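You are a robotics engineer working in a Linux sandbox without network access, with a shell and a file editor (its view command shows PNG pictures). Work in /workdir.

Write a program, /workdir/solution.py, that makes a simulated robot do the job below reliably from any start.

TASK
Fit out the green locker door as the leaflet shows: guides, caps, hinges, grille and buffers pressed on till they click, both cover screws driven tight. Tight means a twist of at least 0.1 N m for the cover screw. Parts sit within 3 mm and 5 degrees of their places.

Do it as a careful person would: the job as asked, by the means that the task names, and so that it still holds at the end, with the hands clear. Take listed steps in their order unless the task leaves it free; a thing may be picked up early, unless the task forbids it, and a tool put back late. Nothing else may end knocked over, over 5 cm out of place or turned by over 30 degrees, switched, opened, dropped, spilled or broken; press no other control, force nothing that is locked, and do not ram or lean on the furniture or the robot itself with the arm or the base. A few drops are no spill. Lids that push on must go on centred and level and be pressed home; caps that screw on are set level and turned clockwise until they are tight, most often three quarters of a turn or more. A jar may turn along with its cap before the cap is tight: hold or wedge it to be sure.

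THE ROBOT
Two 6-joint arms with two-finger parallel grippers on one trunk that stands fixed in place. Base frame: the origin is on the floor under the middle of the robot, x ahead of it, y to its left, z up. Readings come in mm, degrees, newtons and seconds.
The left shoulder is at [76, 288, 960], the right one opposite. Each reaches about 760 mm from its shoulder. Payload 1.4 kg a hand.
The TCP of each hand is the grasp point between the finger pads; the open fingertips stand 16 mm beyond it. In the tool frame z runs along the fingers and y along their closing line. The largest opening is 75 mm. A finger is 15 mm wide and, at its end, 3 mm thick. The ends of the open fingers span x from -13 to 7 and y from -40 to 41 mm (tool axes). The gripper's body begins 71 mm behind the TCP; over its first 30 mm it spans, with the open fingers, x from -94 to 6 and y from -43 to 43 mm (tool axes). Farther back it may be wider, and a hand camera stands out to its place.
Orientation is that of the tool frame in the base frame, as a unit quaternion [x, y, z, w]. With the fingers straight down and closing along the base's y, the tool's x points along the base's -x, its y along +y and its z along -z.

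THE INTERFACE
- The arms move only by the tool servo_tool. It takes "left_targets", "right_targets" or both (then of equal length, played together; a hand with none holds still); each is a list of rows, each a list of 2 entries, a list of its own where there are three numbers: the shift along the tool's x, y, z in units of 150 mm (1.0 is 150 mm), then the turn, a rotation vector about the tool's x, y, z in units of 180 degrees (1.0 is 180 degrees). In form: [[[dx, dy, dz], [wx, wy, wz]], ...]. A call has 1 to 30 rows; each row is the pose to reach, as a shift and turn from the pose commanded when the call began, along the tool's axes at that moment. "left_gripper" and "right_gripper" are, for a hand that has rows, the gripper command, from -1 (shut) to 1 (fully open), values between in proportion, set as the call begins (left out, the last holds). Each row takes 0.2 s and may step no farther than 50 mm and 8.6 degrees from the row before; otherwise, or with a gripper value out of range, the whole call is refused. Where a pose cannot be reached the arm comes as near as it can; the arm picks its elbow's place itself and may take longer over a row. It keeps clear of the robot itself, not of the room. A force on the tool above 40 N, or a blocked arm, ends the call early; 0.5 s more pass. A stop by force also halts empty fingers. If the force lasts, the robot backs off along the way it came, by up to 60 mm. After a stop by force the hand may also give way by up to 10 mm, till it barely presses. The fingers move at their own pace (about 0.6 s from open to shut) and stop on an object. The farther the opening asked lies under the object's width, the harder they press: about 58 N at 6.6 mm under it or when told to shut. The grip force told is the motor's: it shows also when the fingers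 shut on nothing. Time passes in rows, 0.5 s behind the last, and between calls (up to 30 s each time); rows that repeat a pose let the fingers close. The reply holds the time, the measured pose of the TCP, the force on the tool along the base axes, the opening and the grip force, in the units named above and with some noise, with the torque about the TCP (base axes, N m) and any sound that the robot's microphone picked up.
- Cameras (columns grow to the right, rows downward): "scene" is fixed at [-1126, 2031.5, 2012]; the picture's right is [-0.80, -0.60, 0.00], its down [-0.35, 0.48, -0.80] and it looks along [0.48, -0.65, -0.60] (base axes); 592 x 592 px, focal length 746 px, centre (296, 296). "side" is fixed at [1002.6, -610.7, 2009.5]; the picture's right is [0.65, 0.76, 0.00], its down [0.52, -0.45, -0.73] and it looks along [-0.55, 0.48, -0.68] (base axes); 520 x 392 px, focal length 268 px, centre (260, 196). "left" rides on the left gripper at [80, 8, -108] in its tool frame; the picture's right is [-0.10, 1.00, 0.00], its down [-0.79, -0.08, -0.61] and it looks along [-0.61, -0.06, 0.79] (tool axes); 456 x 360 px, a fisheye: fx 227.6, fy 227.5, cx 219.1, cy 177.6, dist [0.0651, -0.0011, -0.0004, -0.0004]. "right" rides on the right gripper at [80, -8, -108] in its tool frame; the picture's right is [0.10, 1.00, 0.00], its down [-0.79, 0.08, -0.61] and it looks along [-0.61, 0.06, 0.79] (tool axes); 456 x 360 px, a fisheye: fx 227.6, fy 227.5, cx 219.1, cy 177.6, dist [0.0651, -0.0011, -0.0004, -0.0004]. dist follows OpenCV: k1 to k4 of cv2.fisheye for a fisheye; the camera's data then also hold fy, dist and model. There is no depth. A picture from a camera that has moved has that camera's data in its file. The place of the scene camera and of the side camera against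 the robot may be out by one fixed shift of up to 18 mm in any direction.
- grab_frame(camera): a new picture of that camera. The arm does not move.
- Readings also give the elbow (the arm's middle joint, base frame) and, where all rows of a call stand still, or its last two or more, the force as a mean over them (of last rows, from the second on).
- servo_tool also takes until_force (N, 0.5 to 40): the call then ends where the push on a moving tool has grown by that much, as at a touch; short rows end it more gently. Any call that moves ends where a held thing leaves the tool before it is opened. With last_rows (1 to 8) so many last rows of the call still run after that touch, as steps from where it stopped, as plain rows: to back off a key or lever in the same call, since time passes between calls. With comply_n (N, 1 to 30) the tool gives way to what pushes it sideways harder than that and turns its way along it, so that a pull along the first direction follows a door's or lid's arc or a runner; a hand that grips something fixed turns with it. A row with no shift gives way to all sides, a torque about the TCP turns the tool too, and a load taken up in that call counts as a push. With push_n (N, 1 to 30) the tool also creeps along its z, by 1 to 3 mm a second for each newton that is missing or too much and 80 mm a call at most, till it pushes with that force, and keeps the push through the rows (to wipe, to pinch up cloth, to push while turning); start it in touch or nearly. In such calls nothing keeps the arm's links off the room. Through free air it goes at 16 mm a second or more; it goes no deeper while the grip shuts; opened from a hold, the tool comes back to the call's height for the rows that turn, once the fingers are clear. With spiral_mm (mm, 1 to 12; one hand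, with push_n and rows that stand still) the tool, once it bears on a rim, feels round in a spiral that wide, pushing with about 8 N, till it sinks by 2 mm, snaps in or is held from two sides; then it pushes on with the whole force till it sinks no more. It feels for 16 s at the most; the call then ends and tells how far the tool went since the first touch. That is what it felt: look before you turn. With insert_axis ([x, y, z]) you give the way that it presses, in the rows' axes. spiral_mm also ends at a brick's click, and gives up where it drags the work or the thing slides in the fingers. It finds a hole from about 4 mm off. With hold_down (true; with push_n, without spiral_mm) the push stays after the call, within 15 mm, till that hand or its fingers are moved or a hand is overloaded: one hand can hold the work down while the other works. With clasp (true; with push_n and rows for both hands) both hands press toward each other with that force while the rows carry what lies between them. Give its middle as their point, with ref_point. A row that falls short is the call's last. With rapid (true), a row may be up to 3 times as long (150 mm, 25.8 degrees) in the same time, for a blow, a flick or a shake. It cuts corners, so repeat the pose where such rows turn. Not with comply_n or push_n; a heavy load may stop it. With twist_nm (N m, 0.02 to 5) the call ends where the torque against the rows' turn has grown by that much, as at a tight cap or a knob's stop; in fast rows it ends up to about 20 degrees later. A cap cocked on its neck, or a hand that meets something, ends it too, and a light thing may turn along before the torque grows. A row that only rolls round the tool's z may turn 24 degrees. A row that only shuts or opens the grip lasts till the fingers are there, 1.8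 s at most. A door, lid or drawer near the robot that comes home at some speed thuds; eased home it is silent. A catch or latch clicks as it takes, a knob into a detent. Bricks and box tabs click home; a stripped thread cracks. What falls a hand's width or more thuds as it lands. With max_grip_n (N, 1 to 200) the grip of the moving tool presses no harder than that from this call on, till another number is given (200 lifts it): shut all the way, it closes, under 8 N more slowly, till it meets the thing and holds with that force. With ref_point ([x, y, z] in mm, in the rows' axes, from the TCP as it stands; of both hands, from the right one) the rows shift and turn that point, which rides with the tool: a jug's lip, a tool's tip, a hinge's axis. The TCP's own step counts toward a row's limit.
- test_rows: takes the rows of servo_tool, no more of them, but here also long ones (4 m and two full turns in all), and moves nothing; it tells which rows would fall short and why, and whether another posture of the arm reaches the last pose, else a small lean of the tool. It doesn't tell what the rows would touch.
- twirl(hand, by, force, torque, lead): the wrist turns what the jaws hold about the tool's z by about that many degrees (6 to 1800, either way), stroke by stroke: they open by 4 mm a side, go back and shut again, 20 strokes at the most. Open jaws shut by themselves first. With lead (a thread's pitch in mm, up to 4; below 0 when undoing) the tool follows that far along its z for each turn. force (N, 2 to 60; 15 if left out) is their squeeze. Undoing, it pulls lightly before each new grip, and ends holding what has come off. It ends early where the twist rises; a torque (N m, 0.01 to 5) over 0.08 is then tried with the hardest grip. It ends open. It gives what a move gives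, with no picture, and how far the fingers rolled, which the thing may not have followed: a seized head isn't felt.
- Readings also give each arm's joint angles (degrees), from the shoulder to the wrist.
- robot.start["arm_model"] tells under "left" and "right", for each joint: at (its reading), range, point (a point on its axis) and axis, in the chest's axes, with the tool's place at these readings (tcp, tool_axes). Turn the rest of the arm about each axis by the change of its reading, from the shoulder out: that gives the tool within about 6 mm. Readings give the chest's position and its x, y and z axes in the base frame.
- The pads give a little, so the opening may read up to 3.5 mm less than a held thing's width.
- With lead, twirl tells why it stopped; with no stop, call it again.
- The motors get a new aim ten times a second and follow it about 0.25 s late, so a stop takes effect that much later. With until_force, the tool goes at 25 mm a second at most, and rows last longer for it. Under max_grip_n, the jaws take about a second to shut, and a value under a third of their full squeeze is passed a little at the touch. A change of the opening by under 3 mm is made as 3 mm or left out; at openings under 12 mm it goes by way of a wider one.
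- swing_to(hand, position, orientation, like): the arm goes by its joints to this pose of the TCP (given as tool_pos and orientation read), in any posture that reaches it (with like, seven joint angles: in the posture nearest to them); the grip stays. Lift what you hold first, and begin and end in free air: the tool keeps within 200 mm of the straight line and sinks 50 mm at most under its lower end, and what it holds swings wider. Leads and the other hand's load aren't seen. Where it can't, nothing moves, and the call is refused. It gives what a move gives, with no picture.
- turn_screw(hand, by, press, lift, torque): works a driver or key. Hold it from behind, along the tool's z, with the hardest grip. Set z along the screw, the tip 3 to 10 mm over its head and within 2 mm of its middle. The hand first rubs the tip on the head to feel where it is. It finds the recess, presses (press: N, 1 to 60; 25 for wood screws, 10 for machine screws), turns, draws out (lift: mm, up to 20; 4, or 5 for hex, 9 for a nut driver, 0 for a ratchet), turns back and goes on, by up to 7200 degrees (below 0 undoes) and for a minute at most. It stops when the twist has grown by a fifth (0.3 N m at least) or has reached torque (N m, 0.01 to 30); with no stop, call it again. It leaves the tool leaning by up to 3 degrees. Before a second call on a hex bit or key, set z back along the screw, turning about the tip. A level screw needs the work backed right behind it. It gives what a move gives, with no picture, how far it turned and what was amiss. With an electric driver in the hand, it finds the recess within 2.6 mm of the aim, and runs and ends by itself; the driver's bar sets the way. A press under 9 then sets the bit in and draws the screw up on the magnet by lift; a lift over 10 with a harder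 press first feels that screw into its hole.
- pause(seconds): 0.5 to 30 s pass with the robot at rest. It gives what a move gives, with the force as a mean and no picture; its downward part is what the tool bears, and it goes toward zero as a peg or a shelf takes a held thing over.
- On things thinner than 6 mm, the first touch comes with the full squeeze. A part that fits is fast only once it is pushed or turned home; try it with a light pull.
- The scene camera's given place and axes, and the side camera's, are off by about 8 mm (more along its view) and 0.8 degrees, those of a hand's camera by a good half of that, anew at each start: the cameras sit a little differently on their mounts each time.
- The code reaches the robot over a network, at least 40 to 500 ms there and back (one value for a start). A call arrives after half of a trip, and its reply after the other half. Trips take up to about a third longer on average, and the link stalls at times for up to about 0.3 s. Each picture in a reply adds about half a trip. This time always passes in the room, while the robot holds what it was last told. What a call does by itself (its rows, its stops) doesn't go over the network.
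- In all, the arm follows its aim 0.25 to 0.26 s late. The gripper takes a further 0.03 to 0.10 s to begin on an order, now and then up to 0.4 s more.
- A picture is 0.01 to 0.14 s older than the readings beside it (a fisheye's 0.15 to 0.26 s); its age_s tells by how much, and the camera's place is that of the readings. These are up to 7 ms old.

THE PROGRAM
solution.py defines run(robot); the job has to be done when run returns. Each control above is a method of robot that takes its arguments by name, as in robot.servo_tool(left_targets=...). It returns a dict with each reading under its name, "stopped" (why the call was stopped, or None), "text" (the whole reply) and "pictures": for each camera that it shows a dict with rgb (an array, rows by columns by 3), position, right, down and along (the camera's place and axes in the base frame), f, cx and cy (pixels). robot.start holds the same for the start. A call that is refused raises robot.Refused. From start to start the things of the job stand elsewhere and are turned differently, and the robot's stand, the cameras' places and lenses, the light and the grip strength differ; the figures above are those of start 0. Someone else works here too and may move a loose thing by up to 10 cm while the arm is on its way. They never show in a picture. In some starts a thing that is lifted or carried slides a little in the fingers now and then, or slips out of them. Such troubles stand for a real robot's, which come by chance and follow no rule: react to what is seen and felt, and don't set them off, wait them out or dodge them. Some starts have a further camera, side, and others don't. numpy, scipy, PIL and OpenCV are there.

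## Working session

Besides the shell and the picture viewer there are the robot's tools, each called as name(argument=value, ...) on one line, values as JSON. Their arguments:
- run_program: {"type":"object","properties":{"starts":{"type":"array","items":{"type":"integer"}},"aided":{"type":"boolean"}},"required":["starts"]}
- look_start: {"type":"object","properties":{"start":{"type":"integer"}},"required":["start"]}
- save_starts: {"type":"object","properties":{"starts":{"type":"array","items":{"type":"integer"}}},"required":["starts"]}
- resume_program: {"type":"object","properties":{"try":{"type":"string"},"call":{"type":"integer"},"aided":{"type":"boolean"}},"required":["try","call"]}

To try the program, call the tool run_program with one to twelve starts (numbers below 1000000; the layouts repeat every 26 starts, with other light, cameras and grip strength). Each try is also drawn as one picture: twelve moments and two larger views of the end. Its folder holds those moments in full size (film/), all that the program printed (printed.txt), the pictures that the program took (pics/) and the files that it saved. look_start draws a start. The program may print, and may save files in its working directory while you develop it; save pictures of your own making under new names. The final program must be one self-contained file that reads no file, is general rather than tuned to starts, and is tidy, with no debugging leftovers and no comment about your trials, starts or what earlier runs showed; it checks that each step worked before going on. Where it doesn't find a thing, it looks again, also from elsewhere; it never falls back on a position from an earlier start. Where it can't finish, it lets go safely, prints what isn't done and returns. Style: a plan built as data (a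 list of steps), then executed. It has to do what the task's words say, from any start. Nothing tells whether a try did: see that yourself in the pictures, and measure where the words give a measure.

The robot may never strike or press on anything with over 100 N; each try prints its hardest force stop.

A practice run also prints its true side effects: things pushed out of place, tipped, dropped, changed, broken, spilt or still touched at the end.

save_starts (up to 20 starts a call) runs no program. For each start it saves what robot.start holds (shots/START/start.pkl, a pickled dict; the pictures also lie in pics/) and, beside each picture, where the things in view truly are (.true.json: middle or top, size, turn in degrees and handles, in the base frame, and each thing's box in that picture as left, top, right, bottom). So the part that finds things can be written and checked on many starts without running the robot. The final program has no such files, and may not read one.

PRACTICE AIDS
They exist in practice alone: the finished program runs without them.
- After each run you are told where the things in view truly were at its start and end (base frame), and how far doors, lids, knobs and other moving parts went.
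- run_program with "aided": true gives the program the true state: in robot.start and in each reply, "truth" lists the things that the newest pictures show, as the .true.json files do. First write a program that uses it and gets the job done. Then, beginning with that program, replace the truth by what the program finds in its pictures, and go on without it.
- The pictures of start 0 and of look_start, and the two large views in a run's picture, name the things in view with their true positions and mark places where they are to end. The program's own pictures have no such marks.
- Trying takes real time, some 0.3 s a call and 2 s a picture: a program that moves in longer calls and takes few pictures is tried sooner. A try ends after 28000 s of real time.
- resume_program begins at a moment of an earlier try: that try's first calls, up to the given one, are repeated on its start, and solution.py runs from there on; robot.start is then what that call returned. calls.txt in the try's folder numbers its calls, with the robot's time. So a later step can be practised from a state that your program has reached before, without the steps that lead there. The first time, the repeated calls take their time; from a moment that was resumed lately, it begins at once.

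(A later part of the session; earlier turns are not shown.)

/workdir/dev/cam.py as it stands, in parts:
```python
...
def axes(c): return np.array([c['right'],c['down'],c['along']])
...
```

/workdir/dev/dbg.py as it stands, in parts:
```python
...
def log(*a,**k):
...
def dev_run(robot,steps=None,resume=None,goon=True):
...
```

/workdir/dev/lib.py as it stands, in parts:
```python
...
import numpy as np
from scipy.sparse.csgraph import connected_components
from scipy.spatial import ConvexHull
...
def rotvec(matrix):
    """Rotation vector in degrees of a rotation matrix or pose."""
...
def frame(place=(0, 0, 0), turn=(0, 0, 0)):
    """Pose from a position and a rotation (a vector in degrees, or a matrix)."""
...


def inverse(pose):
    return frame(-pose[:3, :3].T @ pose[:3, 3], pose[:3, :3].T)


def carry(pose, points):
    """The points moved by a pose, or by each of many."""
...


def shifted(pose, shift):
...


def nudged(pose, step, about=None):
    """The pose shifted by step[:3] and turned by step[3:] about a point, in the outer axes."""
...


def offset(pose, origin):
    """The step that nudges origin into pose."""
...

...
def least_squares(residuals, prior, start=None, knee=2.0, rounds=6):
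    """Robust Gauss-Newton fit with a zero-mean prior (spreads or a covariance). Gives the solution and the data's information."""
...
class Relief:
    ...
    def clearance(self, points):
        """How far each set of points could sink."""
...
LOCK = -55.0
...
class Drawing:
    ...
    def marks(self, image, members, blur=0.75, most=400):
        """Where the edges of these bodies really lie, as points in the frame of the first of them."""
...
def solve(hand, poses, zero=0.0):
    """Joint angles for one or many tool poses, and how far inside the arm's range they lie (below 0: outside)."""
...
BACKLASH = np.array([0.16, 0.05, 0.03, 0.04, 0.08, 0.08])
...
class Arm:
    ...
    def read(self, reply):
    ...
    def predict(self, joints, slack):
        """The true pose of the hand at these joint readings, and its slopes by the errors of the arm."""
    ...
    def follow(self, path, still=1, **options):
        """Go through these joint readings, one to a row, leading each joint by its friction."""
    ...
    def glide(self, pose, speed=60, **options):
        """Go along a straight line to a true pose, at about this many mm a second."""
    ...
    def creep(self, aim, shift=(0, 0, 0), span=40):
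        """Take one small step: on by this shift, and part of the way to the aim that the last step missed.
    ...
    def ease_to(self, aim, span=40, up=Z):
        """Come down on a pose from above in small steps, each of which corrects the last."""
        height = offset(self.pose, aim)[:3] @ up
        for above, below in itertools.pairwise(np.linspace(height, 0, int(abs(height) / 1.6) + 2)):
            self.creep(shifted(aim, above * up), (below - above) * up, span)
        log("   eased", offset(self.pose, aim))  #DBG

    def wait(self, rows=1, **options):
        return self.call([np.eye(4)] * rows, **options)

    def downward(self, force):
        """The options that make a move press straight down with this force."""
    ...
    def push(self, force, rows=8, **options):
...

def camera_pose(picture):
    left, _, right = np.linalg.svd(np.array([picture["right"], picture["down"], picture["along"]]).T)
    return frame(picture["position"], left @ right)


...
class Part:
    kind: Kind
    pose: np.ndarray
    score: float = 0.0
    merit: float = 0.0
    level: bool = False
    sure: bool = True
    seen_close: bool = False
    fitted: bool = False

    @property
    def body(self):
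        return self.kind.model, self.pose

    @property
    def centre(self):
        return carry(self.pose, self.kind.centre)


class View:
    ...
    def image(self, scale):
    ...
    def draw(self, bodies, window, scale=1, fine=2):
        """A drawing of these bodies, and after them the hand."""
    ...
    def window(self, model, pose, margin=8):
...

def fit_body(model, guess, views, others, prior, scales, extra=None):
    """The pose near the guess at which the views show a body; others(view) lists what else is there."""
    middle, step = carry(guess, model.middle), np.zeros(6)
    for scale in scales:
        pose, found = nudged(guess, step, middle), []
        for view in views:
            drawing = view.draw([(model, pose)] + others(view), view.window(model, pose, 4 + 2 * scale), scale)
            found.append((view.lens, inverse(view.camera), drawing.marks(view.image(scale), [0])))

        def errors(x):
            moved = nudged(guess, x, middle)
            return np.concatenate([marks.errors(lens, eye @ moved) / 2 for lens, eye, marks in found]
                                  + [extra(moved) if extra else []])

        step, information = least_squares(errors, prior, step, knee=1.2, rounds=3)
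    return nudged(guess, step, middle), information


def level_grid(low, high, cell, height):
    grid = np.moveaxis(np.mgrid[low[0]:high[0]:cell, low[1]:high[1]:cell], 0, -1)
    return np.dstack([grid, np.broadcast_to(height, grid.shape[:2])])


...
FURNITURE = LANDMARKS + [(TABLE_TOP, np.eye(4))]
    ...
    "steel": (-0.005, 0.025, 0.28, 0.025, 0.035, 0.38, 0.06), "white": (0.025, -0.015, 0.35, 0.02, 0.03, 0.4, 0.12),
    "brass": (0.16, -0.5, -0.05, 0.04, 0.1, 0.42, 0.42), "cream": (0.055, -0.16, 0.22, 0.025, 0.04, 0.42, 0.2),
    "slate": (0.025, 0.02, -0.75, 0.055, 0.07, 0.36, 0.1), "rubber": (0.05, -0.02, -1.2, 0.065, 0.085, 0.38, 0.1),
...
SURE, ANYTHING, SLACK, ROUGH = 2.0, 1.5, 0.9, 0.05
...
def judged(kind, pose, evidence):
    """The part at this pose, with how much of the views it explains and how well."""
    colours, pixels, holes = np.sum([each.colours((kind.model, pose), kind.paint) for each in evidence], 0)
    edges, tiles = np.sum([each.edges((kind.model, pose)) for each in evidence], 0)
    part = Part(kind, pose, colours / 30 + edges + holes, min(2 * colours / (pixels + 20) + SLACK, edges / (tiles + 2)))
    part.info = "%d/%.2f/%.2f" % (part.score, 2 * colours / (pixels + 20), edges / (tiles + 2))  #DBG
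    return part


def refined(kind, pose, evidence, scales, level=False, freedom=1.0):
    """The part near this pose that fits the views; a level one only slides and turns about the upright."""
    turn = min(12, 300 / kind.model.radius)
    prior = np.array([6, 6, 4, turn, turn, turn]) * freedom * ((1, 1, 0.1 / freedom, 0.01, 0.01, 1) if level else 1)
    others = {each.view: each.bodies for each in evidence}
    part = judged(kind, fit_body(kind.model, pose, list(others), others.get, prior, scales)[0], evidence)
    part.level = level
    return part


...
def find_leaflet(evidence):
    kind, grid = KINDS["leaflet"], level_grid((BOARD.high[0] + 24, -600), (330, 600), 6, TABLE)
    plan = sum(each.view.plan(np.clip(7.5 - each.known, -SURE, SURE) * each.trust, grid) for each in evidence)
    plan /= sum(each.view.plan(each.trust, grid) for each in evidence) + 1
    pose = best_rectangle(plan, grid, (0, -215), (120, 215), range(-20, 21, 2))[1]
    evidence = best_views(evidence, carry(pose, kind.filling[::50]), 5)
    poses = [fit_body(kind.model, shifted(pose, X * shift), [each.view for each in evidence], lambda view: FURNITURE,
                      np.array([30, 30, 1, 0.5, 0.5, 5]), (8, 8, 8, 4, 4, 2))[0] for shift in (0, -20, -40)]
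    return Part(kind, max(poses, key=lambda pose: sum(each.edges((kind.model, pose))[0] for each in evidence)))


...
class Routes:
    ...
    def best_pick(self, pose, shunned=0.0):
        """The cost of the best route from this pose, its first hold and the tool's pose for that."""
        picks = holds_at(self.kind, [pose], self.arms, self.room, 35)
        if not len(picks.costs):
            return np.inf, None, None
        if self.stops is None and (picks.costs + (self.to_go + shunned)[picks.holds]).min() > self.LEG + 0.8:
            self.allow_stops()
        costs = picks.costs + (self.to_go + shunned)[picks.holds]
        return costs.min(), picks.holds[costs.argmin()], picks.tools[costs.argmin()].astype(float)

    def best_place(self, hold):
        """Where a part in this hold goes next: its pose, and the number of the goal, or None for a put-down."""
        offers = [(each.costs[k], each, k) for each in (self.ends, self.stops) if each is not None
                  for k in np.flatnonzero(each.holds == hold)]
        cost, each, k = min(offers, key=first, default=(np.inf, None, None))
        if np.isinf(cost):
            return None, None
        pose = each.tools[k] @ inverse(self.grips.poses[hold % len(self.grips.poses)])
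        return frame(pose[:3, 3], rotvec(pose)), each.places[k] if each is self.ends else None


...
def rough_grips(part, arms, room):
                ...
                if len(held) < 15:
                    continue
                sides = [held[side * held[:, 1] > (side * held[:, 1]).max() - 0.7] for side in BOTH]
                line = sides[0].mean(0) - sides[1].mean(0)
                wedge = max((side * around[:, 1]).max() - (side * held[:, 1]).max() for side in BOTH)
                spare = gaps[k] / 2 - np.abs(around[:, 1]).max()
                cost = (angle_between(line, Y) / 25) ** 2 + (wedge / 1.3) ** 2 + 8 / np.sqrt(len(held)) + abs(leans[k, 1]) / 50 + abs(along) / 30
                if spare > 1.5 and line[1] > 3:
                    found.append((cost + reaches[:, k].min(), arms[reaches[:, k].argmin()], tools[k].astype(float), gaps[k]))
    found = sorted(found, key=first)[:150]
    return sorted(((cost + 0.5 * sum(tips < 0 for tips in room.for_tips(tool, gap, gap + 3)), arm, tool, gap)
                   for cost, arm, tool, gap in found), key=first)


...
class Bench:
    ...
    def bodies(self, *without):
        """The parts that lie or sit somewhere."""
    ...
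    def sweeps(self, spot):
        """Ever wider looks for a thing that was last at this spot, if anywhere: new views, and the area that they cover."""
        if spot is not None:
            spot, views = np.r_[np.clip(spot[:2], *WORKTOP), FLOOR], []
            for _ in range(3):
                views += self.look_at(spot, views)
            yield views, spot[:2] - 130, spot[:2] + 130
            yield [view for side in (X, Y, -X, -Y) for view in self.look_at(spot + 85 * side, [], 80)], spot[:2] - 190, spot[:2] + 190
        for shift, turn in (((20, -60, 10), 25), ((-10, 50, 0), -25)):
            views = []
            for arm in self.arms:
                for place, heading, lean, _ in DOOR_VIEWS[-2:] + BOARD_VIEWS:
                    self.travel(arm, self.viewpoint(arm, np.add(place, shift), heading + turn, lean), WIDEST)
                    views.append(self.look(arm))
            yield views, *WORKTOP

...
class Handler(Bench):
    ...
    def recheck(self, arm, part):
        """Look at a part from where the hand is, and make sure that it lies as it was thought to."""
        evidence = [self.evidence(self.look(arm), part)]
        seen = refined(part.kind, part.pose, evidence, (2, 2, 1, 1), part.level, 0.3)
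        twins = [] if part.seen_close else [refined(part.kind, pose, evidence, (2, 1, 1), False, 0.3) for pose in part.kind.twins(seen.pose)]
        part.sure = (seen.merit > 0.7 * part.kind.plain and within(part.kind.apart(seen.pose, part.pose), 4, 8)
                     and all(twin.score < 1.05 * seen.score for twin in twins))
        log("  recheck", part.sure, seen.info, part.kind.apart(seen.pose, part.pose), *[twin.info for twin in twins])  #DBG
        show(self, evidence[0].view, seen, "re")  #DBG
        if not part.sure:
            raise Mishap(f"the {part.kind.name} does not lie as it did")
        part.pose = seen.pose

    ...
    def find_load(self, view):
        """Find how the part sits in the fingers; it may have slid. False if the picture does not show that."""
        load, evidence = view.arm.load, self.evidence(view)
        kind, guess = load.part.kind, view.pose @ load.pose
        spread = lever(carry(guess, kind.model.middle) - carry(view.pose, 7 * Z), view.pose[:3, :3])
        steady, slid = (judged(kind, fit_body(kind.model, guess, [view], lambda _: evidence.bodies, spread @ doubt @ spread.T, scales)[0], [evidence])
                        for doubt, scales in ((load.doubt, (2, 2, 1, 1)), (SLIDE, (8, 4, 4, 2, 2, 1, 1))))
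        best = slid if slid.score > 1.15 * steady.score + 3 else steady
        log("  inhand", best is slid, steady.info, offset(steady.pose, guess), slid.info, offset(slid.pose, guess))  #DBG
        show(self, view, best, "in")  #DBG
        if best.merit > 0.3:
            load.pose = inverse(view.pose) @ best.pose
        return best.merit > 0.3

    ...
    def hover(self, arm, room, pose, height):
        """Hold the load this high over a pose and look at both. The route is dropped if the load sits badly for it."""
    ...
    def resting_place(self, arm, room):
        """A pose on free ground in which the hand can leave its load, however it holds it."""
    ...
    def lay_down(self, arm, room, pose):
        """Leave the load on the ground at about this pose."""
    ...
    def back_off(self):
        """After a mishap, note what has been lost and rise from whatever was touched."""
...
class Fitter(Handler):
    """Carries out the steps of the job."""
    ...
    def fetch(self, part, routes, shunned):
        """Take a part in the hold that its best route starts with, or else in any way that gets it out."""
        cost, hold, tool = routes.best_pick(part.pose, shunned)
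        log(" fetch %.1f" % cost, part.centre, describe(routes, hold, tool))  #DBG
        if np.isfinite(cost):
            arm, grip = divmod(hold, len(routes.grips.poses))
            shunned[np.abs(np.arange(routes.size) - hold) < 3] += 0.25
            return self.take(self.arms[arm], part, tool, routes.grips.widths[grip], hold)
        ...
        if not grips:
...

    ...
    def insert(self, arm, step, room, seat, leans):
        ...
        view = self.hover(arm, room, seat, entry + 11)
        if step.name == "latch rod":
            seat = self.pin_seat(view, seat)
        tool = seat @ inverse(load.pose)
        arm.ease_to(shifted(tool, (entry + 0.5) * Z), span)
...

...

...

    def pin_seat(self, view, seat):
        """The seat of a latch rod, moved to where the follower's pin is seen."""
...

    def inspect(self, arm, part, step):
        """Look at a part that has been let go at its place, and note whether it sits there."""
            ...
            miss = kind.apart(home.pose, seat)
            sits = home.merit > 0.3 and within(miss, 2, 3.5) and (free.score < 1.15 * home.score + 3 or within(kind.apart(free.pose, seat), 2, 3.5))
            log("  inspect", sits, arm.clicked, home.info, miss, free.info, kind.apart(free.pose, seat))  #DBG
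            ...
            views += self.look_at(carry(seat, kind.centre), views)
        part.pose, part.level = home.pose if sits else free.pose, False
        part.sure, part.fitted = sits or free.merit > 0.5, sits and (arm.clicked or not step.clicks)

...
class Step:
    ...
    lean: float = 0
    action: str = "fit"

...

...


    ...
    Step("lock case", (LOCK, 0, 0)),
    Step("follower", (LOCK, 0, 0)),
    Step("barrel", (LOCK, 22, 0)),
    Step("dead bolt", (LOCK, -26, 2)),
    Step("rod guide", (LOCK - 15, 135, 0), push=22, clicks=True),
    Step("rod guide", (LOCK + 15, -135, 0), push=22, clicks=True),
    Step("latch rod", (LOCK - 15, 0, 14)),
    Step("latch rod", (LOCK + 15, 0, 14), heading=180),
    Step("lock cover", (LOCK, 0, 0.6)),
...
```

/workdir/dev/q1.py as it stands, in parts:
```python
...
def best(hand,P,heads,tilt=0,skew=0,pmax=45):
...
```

View /workdir/v/a.png

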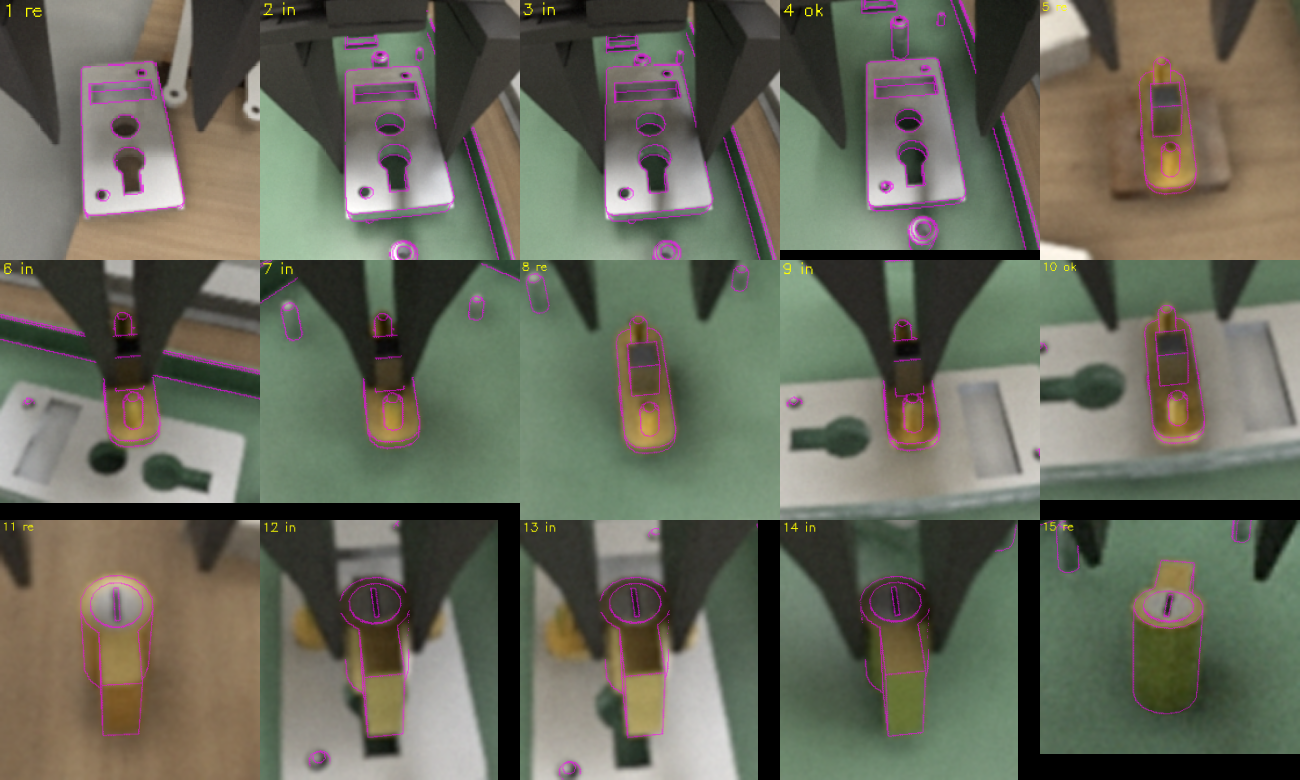

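```bash
cd /workdir; python - <<'EOF'
def sub(p,*pairs):
    s=open(p).read()
    for a,b in zip(pairs[::2],pairs[1::2]):
        assert a in s,(p,a)
        s=s.replace(a,b)
    open(p,'w').write(s)
open('dev/ed.py','w').write('''def sub(p,*pairs):
    p='/workdir/src/'+p if not p.startswith('/') else p
    s=open(p).read()
    for a,b in zip(pairs[::2],pairs[1::2]):
        assert s.count(a)==1,(p,s.count(a),a)
        s=s.replace(a,b)
    open(p,'w').write(s)
def between(p,a,b,new):
    p='/workdir/src/'+p
    s=open(p).read();i=s.index(a);j=s.index(b,i) if b else len(s)
    open(p,'w').write(s[:i]+new+s[j:])
''')
EOF
cd dev; python - <<'EOF'
from ed import *
between('60_bench.py','def fit_body','def level_grid','''def fit_body(model, guess, views, others, prior, scales):
    """The pose near the guess at which the views show a body; others(view) lists what else is there.

    The body's size is left a little free, so that it does not decide how far away the body is."""
    middle, step = carry(guess, model.middle), np.zeros(7)
    prior = block_diag(prior if np.ndim(prior) == 2 else np.diag(np.square(prior)), 1.5 ** 2)
    for scale in scales:
        pose, found = nudged(guess, step[:6], middle), []
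        for view in views:
            drawing = view.draw([(model, pose)] + others(view), view.window(model, pose, 4 + 2 * scale), scale)
            found.append((view.lens, inverse(view.camera), drawing.marks(view.image(scale), [0])))

        def errors(x):
            moved = nudged(guess, x[:6], middle) @ frame(-model.middle * x[6] / 100, np.eye(3) * (1 + x[6] / 100))
            return np.concatenate([marks.errors(lens, eye @ moved) / 2 for lens, eye, marks in found])

        step, _ = least_squares(errors, prior, step, knee=1.2, rounds=3)
    log("      size %.1f" % step[6]) if len(views) == 1 and 0 else 0  #DBG
    return nudged(guess, step[:6], middle)


''')
sub('10_geometry.py','from scipy.sparse','from scipy.linalg import block_diag\nfrom scipy.sparse')
sub('64_finding.py','prior, scales)[0], evidence)','prior, scales), evidence)','(8, 8, 8, 4, 4, 2))[0] for','(8, 8, 8, 4, 4, 2)) for',
 '"brass": (0.16, -0.5, -0.05, 0.04, 0.1, 0.42, 0.42)','"brass": (0.1, -0.52, -0.1, 0.09, 0.1, 0.42, 0.36)',
 '''    part = Part(kind, pose, colours / 30 + edges + holes, min(2 * colours / (pixels + 20) + SLACK, edges / (tiles + 2)))
''','''    sharpness = edges / (tiles + 2)
    part = Part(kind, pose, colours / 30 + edges + holes, min(2 * colours / (pixels + 20) + SLACK, sharpness), sharpness)
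''')
sub('60_bench.py','    merit: float = 0.0\n','    merit: float = 0.0\n    sharpness: float = 0.0\n','    fitted: bool = False\n','    fitted: bool = False\n    seat: np.ndarray | None = None\n')
sub('74_handling.py','spread @ doubt @ spread.T, scales)[0]','spread @ doubt @ spread.T, scales)',
 'seen.merit > 0.7 * part.kind.plain and','seen.sharpness > 0.5 and',
 '''        if best.merit > 0.3:
            load.pose = inverse(view.pose) @ best.pose
        return best.merit > 0.3''','''        if best.sharpness > 0.3:
            load.pose = inverse(view.pose) @ best.pose
        return best.sharpness > 0.3''')
sub('50_arm.py','''        log("   eased"''','''        for _ in range(3):
            if np.linalg.norm(offset(self.pose, aim)[:3] * (1, 1, 0.6)) > 0.9:
                self.creep(aim, span=span)
        log("   eased"''','''    def wait(''','''    def stir(self, shifts, force):
        """Slide the tool through these level shifts under a push, with the three joints that stick least."""
        steps = np.linalg.solve(self.predict(self.joints, self.slack)[1][:3, :3], np.transpose(shifts)).T
        steps += BACKLASH[:3] * np.sign(np.diff(steps, axis=0, prepend=0)) + self.slack[:3]
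        self.follow(self.joints + np.pad(steps, ((0, 0), (0, 3))), still=0, **self.downward(force))

    def wait(''')
sub('76_fitting.py','''            shunned[np.abs''','''            part.pose = tool @ inverse(routes.grips.poses[grip])
            shunned[np.abs''','''        if step.name == "latch rod":
            seat = self.pin_seat(view, seat)
''','''        if step.on:
            seat = self.seat_on(step.on, view, seat)
''','sits = home.merit > 0.3','sits = home.sharpness > 0.3','part.pose, part.level = home.pose if sits else free.pose, False','part.pose, part.seat, part.level = nudged(seat, miss * (1, 1, 0, 0, 0, 1)) if sits else free.pose, seat, False','free.merit > 0.5','free.sharpness > 0.5')
between('76_fitting.py','    def pin_seat','    def inspect','''    def seat_on(self, name, view, seat):
        """A seat on a part that has some play, moved to where this view shows that part."""
        host, load = next(part for part in self.parts if part.kind.name == name), view.arm.load
        others = FURNITURE + self.bodies(host) + [(load.part.kind.model, view.pose @ load.pose)]
        prior = np.array([0.6, 0.6, 0.05, 0.05, 0.05, 100 / host.kind.model.radius])
        host.pose = fit_body(host.kind.model, host.pose, [view], lambda _: others, prior, (2, 2, 1, 1))
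        log("  host", offset(host.pose, host.seat))  #DBG
        return shifted(seat, (carry(host.pose @ inverse(host.seat), seat[:3, 3]) - seat[:3, 3]) * (1, 1, 0))

''')
sub('66_routes.py','costs.min(), picks.holds[costs.argmin()], picks.tools[costs.argmin()].astype(float)','costs.min(), picks.holds[costs.argmin()], squared(picks.tools[costs.argmin()])',
'''        pose = each.tools[k] @ inverse(self.grips.poses[hold % len(self.grips.poses)])
        return frame(pose[:3, 3], rotvec(pose)), each''','''        return squared(each.tools[k]) @ inverse(self.grips.poses[hold % len(self.grips.poses)]), each''','tools[k].astype(float)','squared(tools[k])')
sub('10_geometry.py','def inverse(','''def squared(pose):
    """The nearest pose with exactly square axes."""
    left, _, right = np.linalg.svd(pose[:3, :3].astype(float))
    return frame(pose[:3, 3], left @ right)


def inverse(''')
between('50_arm.py','def camera_pose',None,'''def camera_pose(picture):
    return squared(frame(picture["position"], np.array([picture["right"], picture["down"], picture["along"]]).T))
''')
sub('80_plan.py','    action: str','    on: str | None = None\n    action: str','"follower", (LOCK, 0, 0))','"follower", (LOCK, 0, 0), on="lock case")','(LOCK, 22, 0))','(LOCK, 22, 0), on="lock case")','(LOCK, -26, 2))','(LOCK, -26, 2), on="lock case")','(LOCK - 15, 0, 14))','(LOCK - 15, 0, 14), on="follower")','heading=180)','heading=180, on="follower")')
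EOF
cat > x1.py <<'EOF'
from lib import *
import lib,dbg
def circle(r0,r1,n,a0=0):
    t=np.arange(1,n+1)/n;r=r0+(r1-r0)*t;a=a0+2*np.pi*t
    return np.c_[r*np.cos(a),r*np.sin(a),0*t]
def line(a,amp):
    s=np.array([.35,.7,1,.7,.35,0,-.35,-.7,-1,-.5,0])*amp
    return np.outer(s,[np.cos(np.radians(a)),np.sin(np.radians(a)),0])
def insert(self,arm,step,room,seat0,leans):
    if step.name not in TEST: return OLD(self,arm,step,room,seat0,leans)
    part,load=arm.load.part,arm.load;entry=-room.tight.clearance(carry(seat0,part.kind.filling));rng=np.random.default_rng(1)
    for k in range(10):
        m=('s8','ring3','rose3','s12','ring6')[k%5]
        view=self.hover(arm,room,seat0,entry+5);seat=self.seat_on(step.on,view,seat0)
        a=rng.uniform(0,6.28);d=np.array([np.cos(a),np.sin(a),0])*(1.6 if step.name=='barrel' else 2.2)
        tool=seat@inverse(load.pose);arm.ease_to(shifted(tool,d+(entry+.5)*Z),25)
        H=lambda:carry(arm.pose@load.pose-seat,part.kind.centre)
        arm.push(3,5);h0=H();t=arm.reply['time_s'];c=arm.pose[:3,3].copy()
        try:
            if h0[2]>entry-3:
                if m[0]=='s': arm.push(8,5,spiral_mm=int(m[1:]))
                else:
                    P=[circle(.5,1.6,10),circle(1.6,2.4,14),circle(2.4,3.2,18),circle(3.2,4,22)] if m[1]=='i' else [line(a,3.5) for a in(0,90,45,135,22,112,67,157)]
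                    for p in P:
                        arm.stir(p+(c-arm.pose[:3,3])*[1,1,0],int(m[-1]));log('   stir',H())
                        if H()[2]<entry-3: break
            log('TRIAL',step.name,m,'d',d[:2],'h0',h0,'end',H(),'OK' if H()[2]<entry-3 else 'no','%.0fs'%(arm.reply['time_s']-t))
            arm.push(1,3);arm.glide(shifted(arm.pose,(entry+3-H()[2])*Z),30)
        except Mishap as e: log('TRIAL',m,e);self.back_off()
    load.hold=None;self.lay_down(arm,room,self.resting_place(arm,room));part.fitted=True
TEST=('barrel','dead bolt');OLD=Fitter.insert;Fitter.insert=insert
EOF
python build.py; cat > ../solution.py <<'EOF'
import sys; sys.path.insert(0,'/workdir/dev')
import lib,dbg,x1
def run(robot): dbg.dev_run(robot,(0,2,3))
EOF
python -c "import x1"
```

```text
(no output)
```

run_program(starts=[12,15,8,4])

```text
start 12: the program ran to its end; ended at 699 s after 374 calls; force stops 0; side effects: none; picture: runs/024_start12/film.png
truly, at the start (base frame, mm): lock case middle [380.0, 399.0, 757.0], turned 20.0 degrees; latch follower middle [420.0, 205.0, 766.0], turned -90.0 degrees; profile barrel middle [340.0, 193.0, 765.0], turned 94.0 degrees; dead bolt middle [527.0, 187.0, 764.0], turned 168.0 degrees; flat latch rod middle [490.0, 325.0, 766.0], turned 0.0 degrees; flat latch rod middle [490.0, 375.0, 766.0], turned 0.0 degrees; green lock cover middle [390.0, -355.0, 768.0], turned 0.0 degrees; door stiffener middle [323.0, -20.0, 760.0], turned -90.0 degrees; rod guide middle [372.0, 243.0, 760.0], turned -106.0 degrees; push cap middle [624.0, 28.0, 761.0], turned 30.0 degrees; door buffer middle [662.0, -199.0, 747.0], turned 123.0 degrees; clip-on hinge middle [398.0, -243.0, 765.0], turned -107.0 degrees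; cover screw middle [268.0, -21.0, 744.0], turned -56.0 degrees; rod guide middle [463.0, 243.0, 760.0], turned -158.0 degrees; push cap middle [563.0, -255.0, 761.0], turned -168.0 degrees; door buffer middle [605.0, -262.0, 759.0], turned 85.0 degrees
truly, at the end (base frame, mm): lock case middle [431.0, -20.0, 760.0], turned -90.0 degrees; latch follower middle [420.0, 205.0, 766.0], turned -90.0 degrees; profile barrel middle [503.0, 65.0, 768.0], turned -135.0 degrees; dead bolt middle [472.0, 104.0, 767.0], turned -30.0 degrees; flat latch rod middle [491.0, 325.0, 766.0], turned 0.0 degrees; flat latch rod middle [491.0, 374.0, 766.0], turned 1.0 degrees; green lock cover middle [390.0, -355.0, 768.0], turned 0.0 degrees; door stiffener middle [323.0, -20.0, 760.0], turned -90.0 degrees; rod guide middle [372.0, 243.0, 760.0], turned -105.0 degrees; push cap middle [624.0, 28.0, 761.0], turned 30.0 degrees; clip-on hinge middle [398.0, -243.0, 765.0], turned -107.0 degrees; cover screw middle [268.0, -21.0, 744.0], turned -56.0 degrees; rod guide middle [463.0, 243.0, 760.0], turned -157.0 degrees; clip-on hinge middle [496.0, -248.0, 765.0], turned -152.0 degrees; cover screw middle [272.0, -259.0, 744.0], turned -137.0 degrees; vent grille middle [633.0, -373.0, 758.0], turned 38.0 degrees
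failed: []

start 15: the program ran to its end; ended at 809 s after 367 calls; force stops 0; side effects: none; picture: runs/024_start15/film.png
truly, at the start (base frame, mm): lock case middle [345.0, 175.0, 757.0], turned -90.0 degrees; latch follower middle [414.0, 184.0, 766.0], turned 1.0 degrees; profile barrel middle [466.0, 215.0, 765.0], turned -134.0 degrees; dead bolt middle [549.0, 207.0, 764.0], turned 53.0 degrees; flat latch rod middle [490.0, 275.0, 766.0], turned 0.0 degrees; flat latch rod middle [490.0, 325.0, 766.0], turned 0.0 degrees; green lock cover middle [309.0, -421.0, 768.0], turned 65.0 degrees; door stiffener middle [323.0, -70.0, 760.0], turned -90.0 degrees; rod guide middle [367.0, 288.0, 760.0], turned -59.0 degrees; push cap middle [530.0, -292.0, 761.0], turned -90.0 degrees; door buffer middle [590.0, -303.0, 759.0], turned 78.0 degrees; clip-on hinge middle [646.0, -430.0, 753.0], turned 106.0 degrees; cover screw middle [490.0, -391.0, 756.0], turned -12.0 degrees; rod guide middle [293.0, 181.0, 760.0], turned 173.0 degrees; push cap middle [619.0, -286.0, 761.0], turned -94.0 degrees; clip-on hinge middle [465.0, -315.0, 765.0], turned -90.0 degrees
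truly, at the end (base frame, mm): lock case middle [431.0, -71.0, 760.0], turned -90.0 degrees; latch follower middle [414.0, 184.0, 766.0], turned 1.0 degrees; profile barrel middle [341.0, 173.0, 765.0], turned -16.0 degrees; dead bolt middle [502.0, 17.0, 767.0], turned -14.0 degrees; flat latch rod middle [491.0, 275.0, 766.0], turned 0.0 degrees; flat latch rod middle [491.0, 325.0, 766.0], turned 0.0 degrees; green lock cover middle [309.0, -421.0, 768.0], turned 65.0 degrees; door stiffener middle [323.0, -70.0, 760.0], turned -90.0 degrees; rod guide middle [367.0, 288.0, 760.0], turned -59.0 degrees; push cap middle [530.0, -292.0, 761.0], turned -90.0 degrees; door buffer middle [591.0, -303.0, 759.0], turned 78.0 degrees; clip-on hinge middle [646.0, -430.0, 753.0], turned 106.0 degrees; push cap middle [619.0, -286.0, 761.0], turned -94.0 degrees; door buffer middle [622.0, -28.0, 759.0], turned 97.0 degrees; clip-on hinge middle [466.0, -315.0, 765.0], turned -90.0 degrees; vent grille middle [550.0, -405.0, 760.0], turned 0.0 degrees
failed: []

start 8: the program ran to its end; ended at 981 s after 414 calls; force stops 0; side effects: none; picture: runs/024_start8/film.png
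truly, at the start (base frame, mm): lock case middle [428.0, 306.0, 757.0], turned -40.0 degrees; latch follower middle [410.0, 137.0, 766.0], turned 101.0 degrees; profile barrel middle [339.0, 112.0, 765.0], turned 87.0 degrees; dead bolt middle [580.0, 181.0, 764.0], turned -163.0 degrees; flat latch rod middle [540.0, 275.0, 766.0], turned 0.0 degrees; flat latch rod middle [540.0, 325.0, 766.0], turned 0.0 degrees; green lock cover middle [440.0, -405.0, 768.0], turned 0.0 degrees; door stiffener middle [373.0, -70.0, 760.0], turned -90.0 degrees; rod guide middle [665.0, 253.0, 760.0], turned 119.0 degrees; push cap middle [580.0, -292.0, 761.0], turned -90.0 degrees; door buffer middle [667.0, -297.0, 759.0], turned 165.0 degrees; clip-on hinge middle [453.0, -315.0, 765.0], turned -90.0 degrees; cover screw middle [314.0, -404.0, 744.0], turned 155.0 degrees; rod guide middle [624.0, 383.0, 753.0], turned 97.0 degrees; push cap middle [665.0, -341.0, 761.0], turned 40.0 degrees; door buffer middle [622.0, -292.0, 759.0], turned -125.0 degrees
truly, at the end (base frame, mm): lock case middle [481.0, -71.0, 760.0], turned -90.0 degrees; latch follower middle [410.0, 137.0, 766.0], turned 101.0 degrees; profile barrel middle [554.0, -156.0, 768.0], turned 90.0 degrees; dead bolt middle [555.0, 13.0, 767.0], turned -75.0 degrees; flat latch rod middle [561.0, 268.0, 766.0], turned 7.0 degrees; flat latch rod middle [541.0, 325.0, 766.0], turned 0.0 degrees; green lock cover middle [440.0, -405.0, 768.0], turned 0.0 degrees; door stiffener middle [373.0, -70.0, 760.0], turned -90.0 degrees; rod guide middle [666.0, 253.0, 760.0], turned 118.0 degrees; door buffer middle [667.0, -298.0, 759.0], turned 165.0 degrees; clip-on hinge middle [424.0, -320.0, 765.0], turned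 -70.0 degrees; cover screw middle [314.0, -404.0, 744.0], turned 155.0 degrees; rod guide middle [624.0, 383.0, 753.0], turned 97.0 degrees; push cap middle [665.0, -341.0, 761.0], turned 40.0 degrees; door buffer middle [622.0, -292.0, 759.0], turned -125.0 degrees; clip-on hinge middle [348.0, -311.0, 765.0], turned 33.0 degrees
failed: []

start 4: the program ran to its end; ended at 756 s after 395 calls; force stops 0; side effects: none; picture: runs/024_start4/film.png
truly, at the start (base frame, mm): lock case middle [367.0, 172.0, 757.0], turned -54.0 degrees; latch follower middle [322.0, 84.0, 755.0], turned -127.0 degrees; profile barrel middle [468.0, 145.0, 765.0], turned 95.0 degrees; dead bolt middle [576.0, 138.0, 764.0], turned -5.0 degrees; flat latch rod middle [540.0, 225.0, 766.0], turned 0.0 degrees; flat latch rod middle [540.0, 275.0, 766.0], turned 0.0 degrees; green lock cover middle [440.0, -455.0, 768.0], turned 0.0 degrees; door stiffener middle [373.0, -120.0, 760.0], turned -90.0 degrees; rod guide middle [588.0, 324.0, 753.0], turned 84.0 degrees; push cap middle [665.0, -334.0, 761.0], turned 134.0 degrees; door buffer middle [675.0, -379.0, 759.0], turned -24.0 degrees; clip-on hinge middle [453.0, -365.0, 765.0], turned -90.0 degrees; cover screw middle [321.0, -382.0, 744.0], turned 156.0 degrees; rod guide middle [540.0, 165.0, 765.0], turned -90.0 degrees; push cap middle [600.0, -340.0, 761.0], turned 97.0 degrees; door buffer middle [604.0, -427.0, 759.0], turned 164.0 degrees
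truly, at the end (base frame, mm): lock case middle [481.0, -122.0, 760.0], turned -90.0 degrees; latch follower middle [322.0, 84.0, 755.0], turned -127.0 degrees; profile barrel middle [547.0, -139.0, 768.0], turned 90.0 degrees; dead bolt middle [557.0, -35.0, 767.0], turned 0.0 degrees; flat latch rod middle [541.0, 224.0, 766.0], turned 0.0 degrees; flat latch rod middle [541.0, 274.0, 766.0], turned 0.0 degrees; green lock cover middle [440.0, -456.0, 768.0], turned 0.0 degrees; door stiffener middle [373.0, -121.0, 760.0], turned -90.0 degrees; rod guide middle [588.0, 329.0, 748.0], turned -91.0 degrees; push cap middle [665.0, -335.0, 761.0], turned 134.0 degrees; door buffer middle [687.0, -376.0, 751.0], turned -20.0 degrees; clip-on hinge middle [454.0, -366.0, 765.0], turned -90.0 degrees; rod guide middle [540.0, 164.0, 765.0], turned -90.0 degrees; push cap middle [600.0, -341.0, 761.0], turned 97.0 degrees; door buffer middle [603.0, -428.0, 759.0], turned -165.0 degrees; clip-on hinge middle [525.0, -363.0, 765.0], turned 19.0 degrees
failed: []
```

```bash
cd /workdir; for d in runs/024*; do echo $d; grep -h -e TRIAL -e MISHAP -e FAILED $d/trace.txt | sed -e 's/  */ /g' -e 's/\[ /[/g' -e 's/TRIAL //' -e 's/dead //' | cut -c1-150; done
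```

```text
runs/024_start12
barrel s8 d [-1.6 -0.1] h0 [-1.8 -0.5 7.9] end [0.2 -1.6 7.5] no 17s
barrel ring3 d [1.5 -0.5] h0 [2.9 0.9 8.5] end [7.6 2.2 8.7] no 15s
barrel rose3 d [1. 1.3] h0 [0.6 1.2 9.3] end [0.4 1.3 8.6] no 22s
barrel s12 d [1.5 -0.5] h0 [0.1 -0. 5.5] end [0.1 -0. 5.5] OK 0s
barrel ring6 d [-0.6 1.5] h0 [-0.2 2.6 9.3] end [3. 3.9 8.5] no 15s
barrel s8 d [-1.4 0.7] h0 [-1.6 0.4 9.1] end [0.7 -1.1 7.9] no 17s
barrel ring3 d [0.7 -1.4] h0 [0.6 -2.3 8.8] end [2.7 -0.6 8.2] no 15s
barrel rose3 d [-1.3 0.9] h0 [-0.2 1.7 9. ] end [0.7 1.3 8.1] no 22s
barrel s12 d [-1.5 -0.5] h0 [-1.8 -0.2 7.5] end [0.1 -0.6 6.9] no 17s
barrel ring6 d [1.6 0.3] h0 [2. -0. 9.5] end [4.1 1. 8.5] no 15s
bolt s8 d [-2.2 -0.2] h0 [-2.1 -1. 7.8] end [-0.2 -2.2 7. ] no 17s
bolt ring3 d [2.1 -0.7] h0 [2.5 -0.9 8.5] end [8.3 -1. 8.4] no 15s
bolt rose3 d [1.4 1.7] h0 [2.3 2. 7.5] end [3.5 2.7 6.9] no 22s
bolt s12 d [2.1 -0.7] h0 [0.6 0.4 3.7] end [0.6 0.4 3.7] OK 0s
bolt ring6 d [-0.8 2. ] h0 [-0.5 2.2 4.7] end [-0.5 2.2 4.7] OK 0s
bolt s8 d [-1.9 1. ] h0 [-1.8 1.3 4. ] end [-1.8 1.3 4. ] OK 0s
bolt ring3 d [1. -1.9] h0 [0.8 -1.7 9.5] end [4.3 -2.5 10.2] no 15s
bolt rose3 d [-1.9 1.2] h0 [-2.4 1.5 5.5] end [-2.2 1.9 3.4] OK 3s
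bolt s12 d [-2.1 -0.7] h0 [-3.3 0.1 5.6] end [-2.5 -0.9 2.5] OK 17s
bolt ring6 d [2.2 0.4] h0 [1.5 0.7 7.9] end [5.1 1.3 7.6] no 15s
runs/024_start15
barrel s8 d [-1.6 -0.1] h0 [-1.2 -0.6 8.5] end [-1.5 1.2 0.1] OK 11s
barrel ring3 d [1.5 -0.5] h0 [1.5 0.2 10.1] end [7.7 -0.9 10.2] no 16s
barrel rose3 d [1. 1.3] h0 [0.8 1.1 8.8] end [0.9 0.4 8.6] no 25s
barrel s12 d [1.5 -0.5] h0 [1.3 -0.3 9.2] end [1.8 -2.5 8.4] no 17s
barrel ring6 d [-0.6 1.5] h0 [-0.1 2.2 9.1] end [2.4 1.8 9.1] no 17s
barrel s8 d [-1.4 0.7] h0 [-1.3 0.4 6.1] end [-1.3 0.4 6.1] OK 0s
barrel ring3 d [0.7 -1.4] h0 [1.7 -2. 10.1] end [5.8 -2.3 9.9] no 16s
barrel rose3 d [-1.3 0.9] h0 [-0.6 1.2 9.7] end [-1.1 0.6 9.6] no 25s
barrel s12 d [-1.5 -0.5] h0 [-1.9 -0.2 9.7] end [-0.3 -1.9 1.3] OK 9s
barrel ring6 d [1.6 0.3] h0 [1.9 -0.3 10. ] end [3.9 -0.1 9.2] no 16s
 MISHAP the bolt does not lie as it did
bolt s8 d [-2.2 -0.2] h0 [-1.6 0.4 2.1] end [-1.6 0.4 2.1] OK 0s
bolt ring3 d [2.1 -0.7] h0 [3.8 -2.2 7.7] end [7.9 -3. 7.3] no 16s
bolt rose3 d [1.4 1.7] h0 [1.9 3.8 7.8] end [1.8 2.9 7.2] no 25s
bolt s12 d [2.1 -0.7] h0 [1.2 -1. 8.2] end [0.5 -0.1 2.3] OK 3s
bolt ring6 d [-0.8 2. ] h0 [-0.1 1.4 5.3] end [-0.3 1.3 2. ] OK 3s
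bolt s8 d [-1.9 1. ] h0 [-1.5 0.8 4.8] end [-1.5 0.8 4.8] OK 0s
bolt ring3 d [1. -1.9] h0 [0.7 -1.3 8. ] end [6. -1.7 7.5] no 16s
bolt rose3 d [-1.9 1.2] h0 [-3.7 2.8 7.3] end [-1.8 1.3 1.2] OK 3s
bolt s12 d [-2.1 -0.7] h0 [-2.3 -0.8 7.4] end [-1.9 -0.1 4.3] OK 17s
bolt ring6 d [2.2 0.4] h0 [2.4 0.3 7.7] end [7.1 -1.3 6.3] no 16s
runs/024_start4
 MISHAP the lock case does not lie as it did
barrel s8 d [-1.6 -0.1] h0 [-1.8 -0.3 9.8] end [0.8 -1.9 8.6] no 17s
barrel ring3 d [1.5 -0.5] h0 [2.2 1. 9.9] end [5.7 1.7 8.4] no 15s
barrel rose3 d [1. 1.3] h0 [1.1 1. 9.3] end [2.3 1.9 9. ] no 22s
barrel s12 d [1.5 -0.5] h0 [2.2 -1.4 9.3] end [-2.8 1. -0.8] OK 16s
barrel ring6 d [-0.6 1.5] h0 [-1.2 1.5 9.3] end [0. 1.9 9. ] no 15s
barrel s8 d [-1.4 0.7] h0 [-1.4 0.3 8.6] end [2.1 -0.3 0.5] OK 12s
barrel ring3 d [0.7 -1.4] h0 [1.6 -0.3 8.8] end [3. -0.3 8.5] no 15s
barrel rose3 d [-1.3 0.9] h0 [-0.9 1.1 9.8] end [-0.4 1.7 8.3] no 22s
barrel s12 d [-1.5 -0.5] h0 [-1.2 -0.3 8.3] end [0.7 0.7 7.7] no 17s
barrel ring6 d [1.6 0.3] h0 [1.5 0.6 9.8] end [3.2 1.4 9. ] no 15s
bolt s8 d [-2.2 -0.2] h0 [-3.1 -1.6 2.1] end [-3.1 -1.6 2.1] OK 0s
bolt ring3 d [2.1 -0.7] h0 [0.9 -1.7 7.7] end [8.2 -3. 10.7] no 16s
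bolt rose3 d [1.4 1.7] h0 [-0.6 -0.3 2.3] end [-0.6 -0.3 2.3] OK 0s
bolt s12 d [2.1 -0.7] h0 [2.1 -0.3 7.4] end [-3.3 -1.4 4.2] OK 17s
bolt ring6 d [-0.8 2. ] h0 [-0.6 -0.9 2.5] end [-0.6 -0.9 2.5] OK 0s
bolt s8 d [-1.9 1. ] h0 [-1.2 0.5 1. ] end [-1.2 0.5 1. ] OK 0s
bolt ring3 d [1. -1.9] h0 [0.4 -3. 6.5] end [4.1 -4.1 7.9] no 15s
bolt rose3 d [-1.9 1.2] h0 [-1. -0.3 2.6] end [-1. -0.3 2.6] OK 0s
bolt s12 d [-2.1 -0.7] h0 [-2.6 -1.3 0.5] end [-2.6 -1.3 0.5] OK 0s
bolt ring6 d [2.2 0.4] h0 [3.1 -1.6 6.9] end [7.2 -1.9 6.9] no 15s
runs/024_start8
 MISHAP the lock case did not find its seat
barrel s8 d [-1.6 -0.1] h0 [-1.6 -0.4 8.7] end [0. 2.9 -0.1] OK 13s
barrel ring3 d [1.5 -0.5] h0 [2.8 -0.1 8.9] end [4.8 2.4 8.7] no 17s
barrel rose3 d [1. 1.3] h0 [1.3 0.5 7.8] end [1.3 0.1 5.7] OK 20s
barrel s12 d [1.5 -0.5] h0 [2.1 -0.5 9.3] end [3.7 -0.3 7.7] no 18s
barrel ring6 d [-0.6 1.5] h0 [1. 2.9 10.3] end [3. 3. 8.3] no 17s
barrel s8 d [-1.4 0.7] h0 [-1.3 1.4 8.6] end [-0.4 -0.2 6.8] no 17s
barrel ring3 d [0.7 -1.4] h0 [0.3 -1.9 8.7] end [3.6 -1.4 9.1] no 17s
barrel rose3 d [-1.3 0.9] h0 [-2.5 0.2 7.2] end [-1.7 1. 0.3] OK 6s
barrel s12 d [-1.5 -0.5] h0 [-1.4 -0.4 8.2] end [-0.7 2.3 0.3] OK 13s
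barrel ring6 d [1.6 0.3] h0 [1.6 0.1 8. ] end [2.7 1.4 7.7] no 17s
bolt s8 d [-2.2 -0.2] h0 [-1.4 -1.6 7.4] end [1.6 1.2 5. ] no 17s
bolt ring3 d [2.1 -0.7] h0 [0.4 3.2 8.4] end [0.9 1.2 4.4] OK 7s
bolt rose3 d [1.4 1.7] h0 [3.4 1.7 6.9] end [5.6 2.2 4.1] OK 10s
bolt s12 d [2.1 -0.7] h0 [0.5 0.8 3.3] end [0.5 0.8 3.3] OK 0s
bolt ring6 d [-0.8 2. ] h0 [0.8 1.8 8.5] end [6.5 -0.4 6.8] no 17s
bolt s8 d [-1.9 1. ] h0 [-3. 0.4 3.7] end [-3. 0.4 3.7] OK 0s
bolt ring3 d [1. -1.9] h0 [3.4 -3.6 9.4] end [7.5 -4.2 8.4] no 17s
bolt rose3 d [-1.9 1.2] h0 [-0.4 1.5 4. ] end [-0.4 1.5 4. ] OK 0s
bolt s12 d [-2.1 -0.7] h0 [-0.3 -1.7 9.1] end [-6.6 -3.7 5.6] no 17s
bolt ring6 d [2.2 0.4] h0 [6.3 0.3 8. ] end [11.3 0. 7.3] no 17s
```

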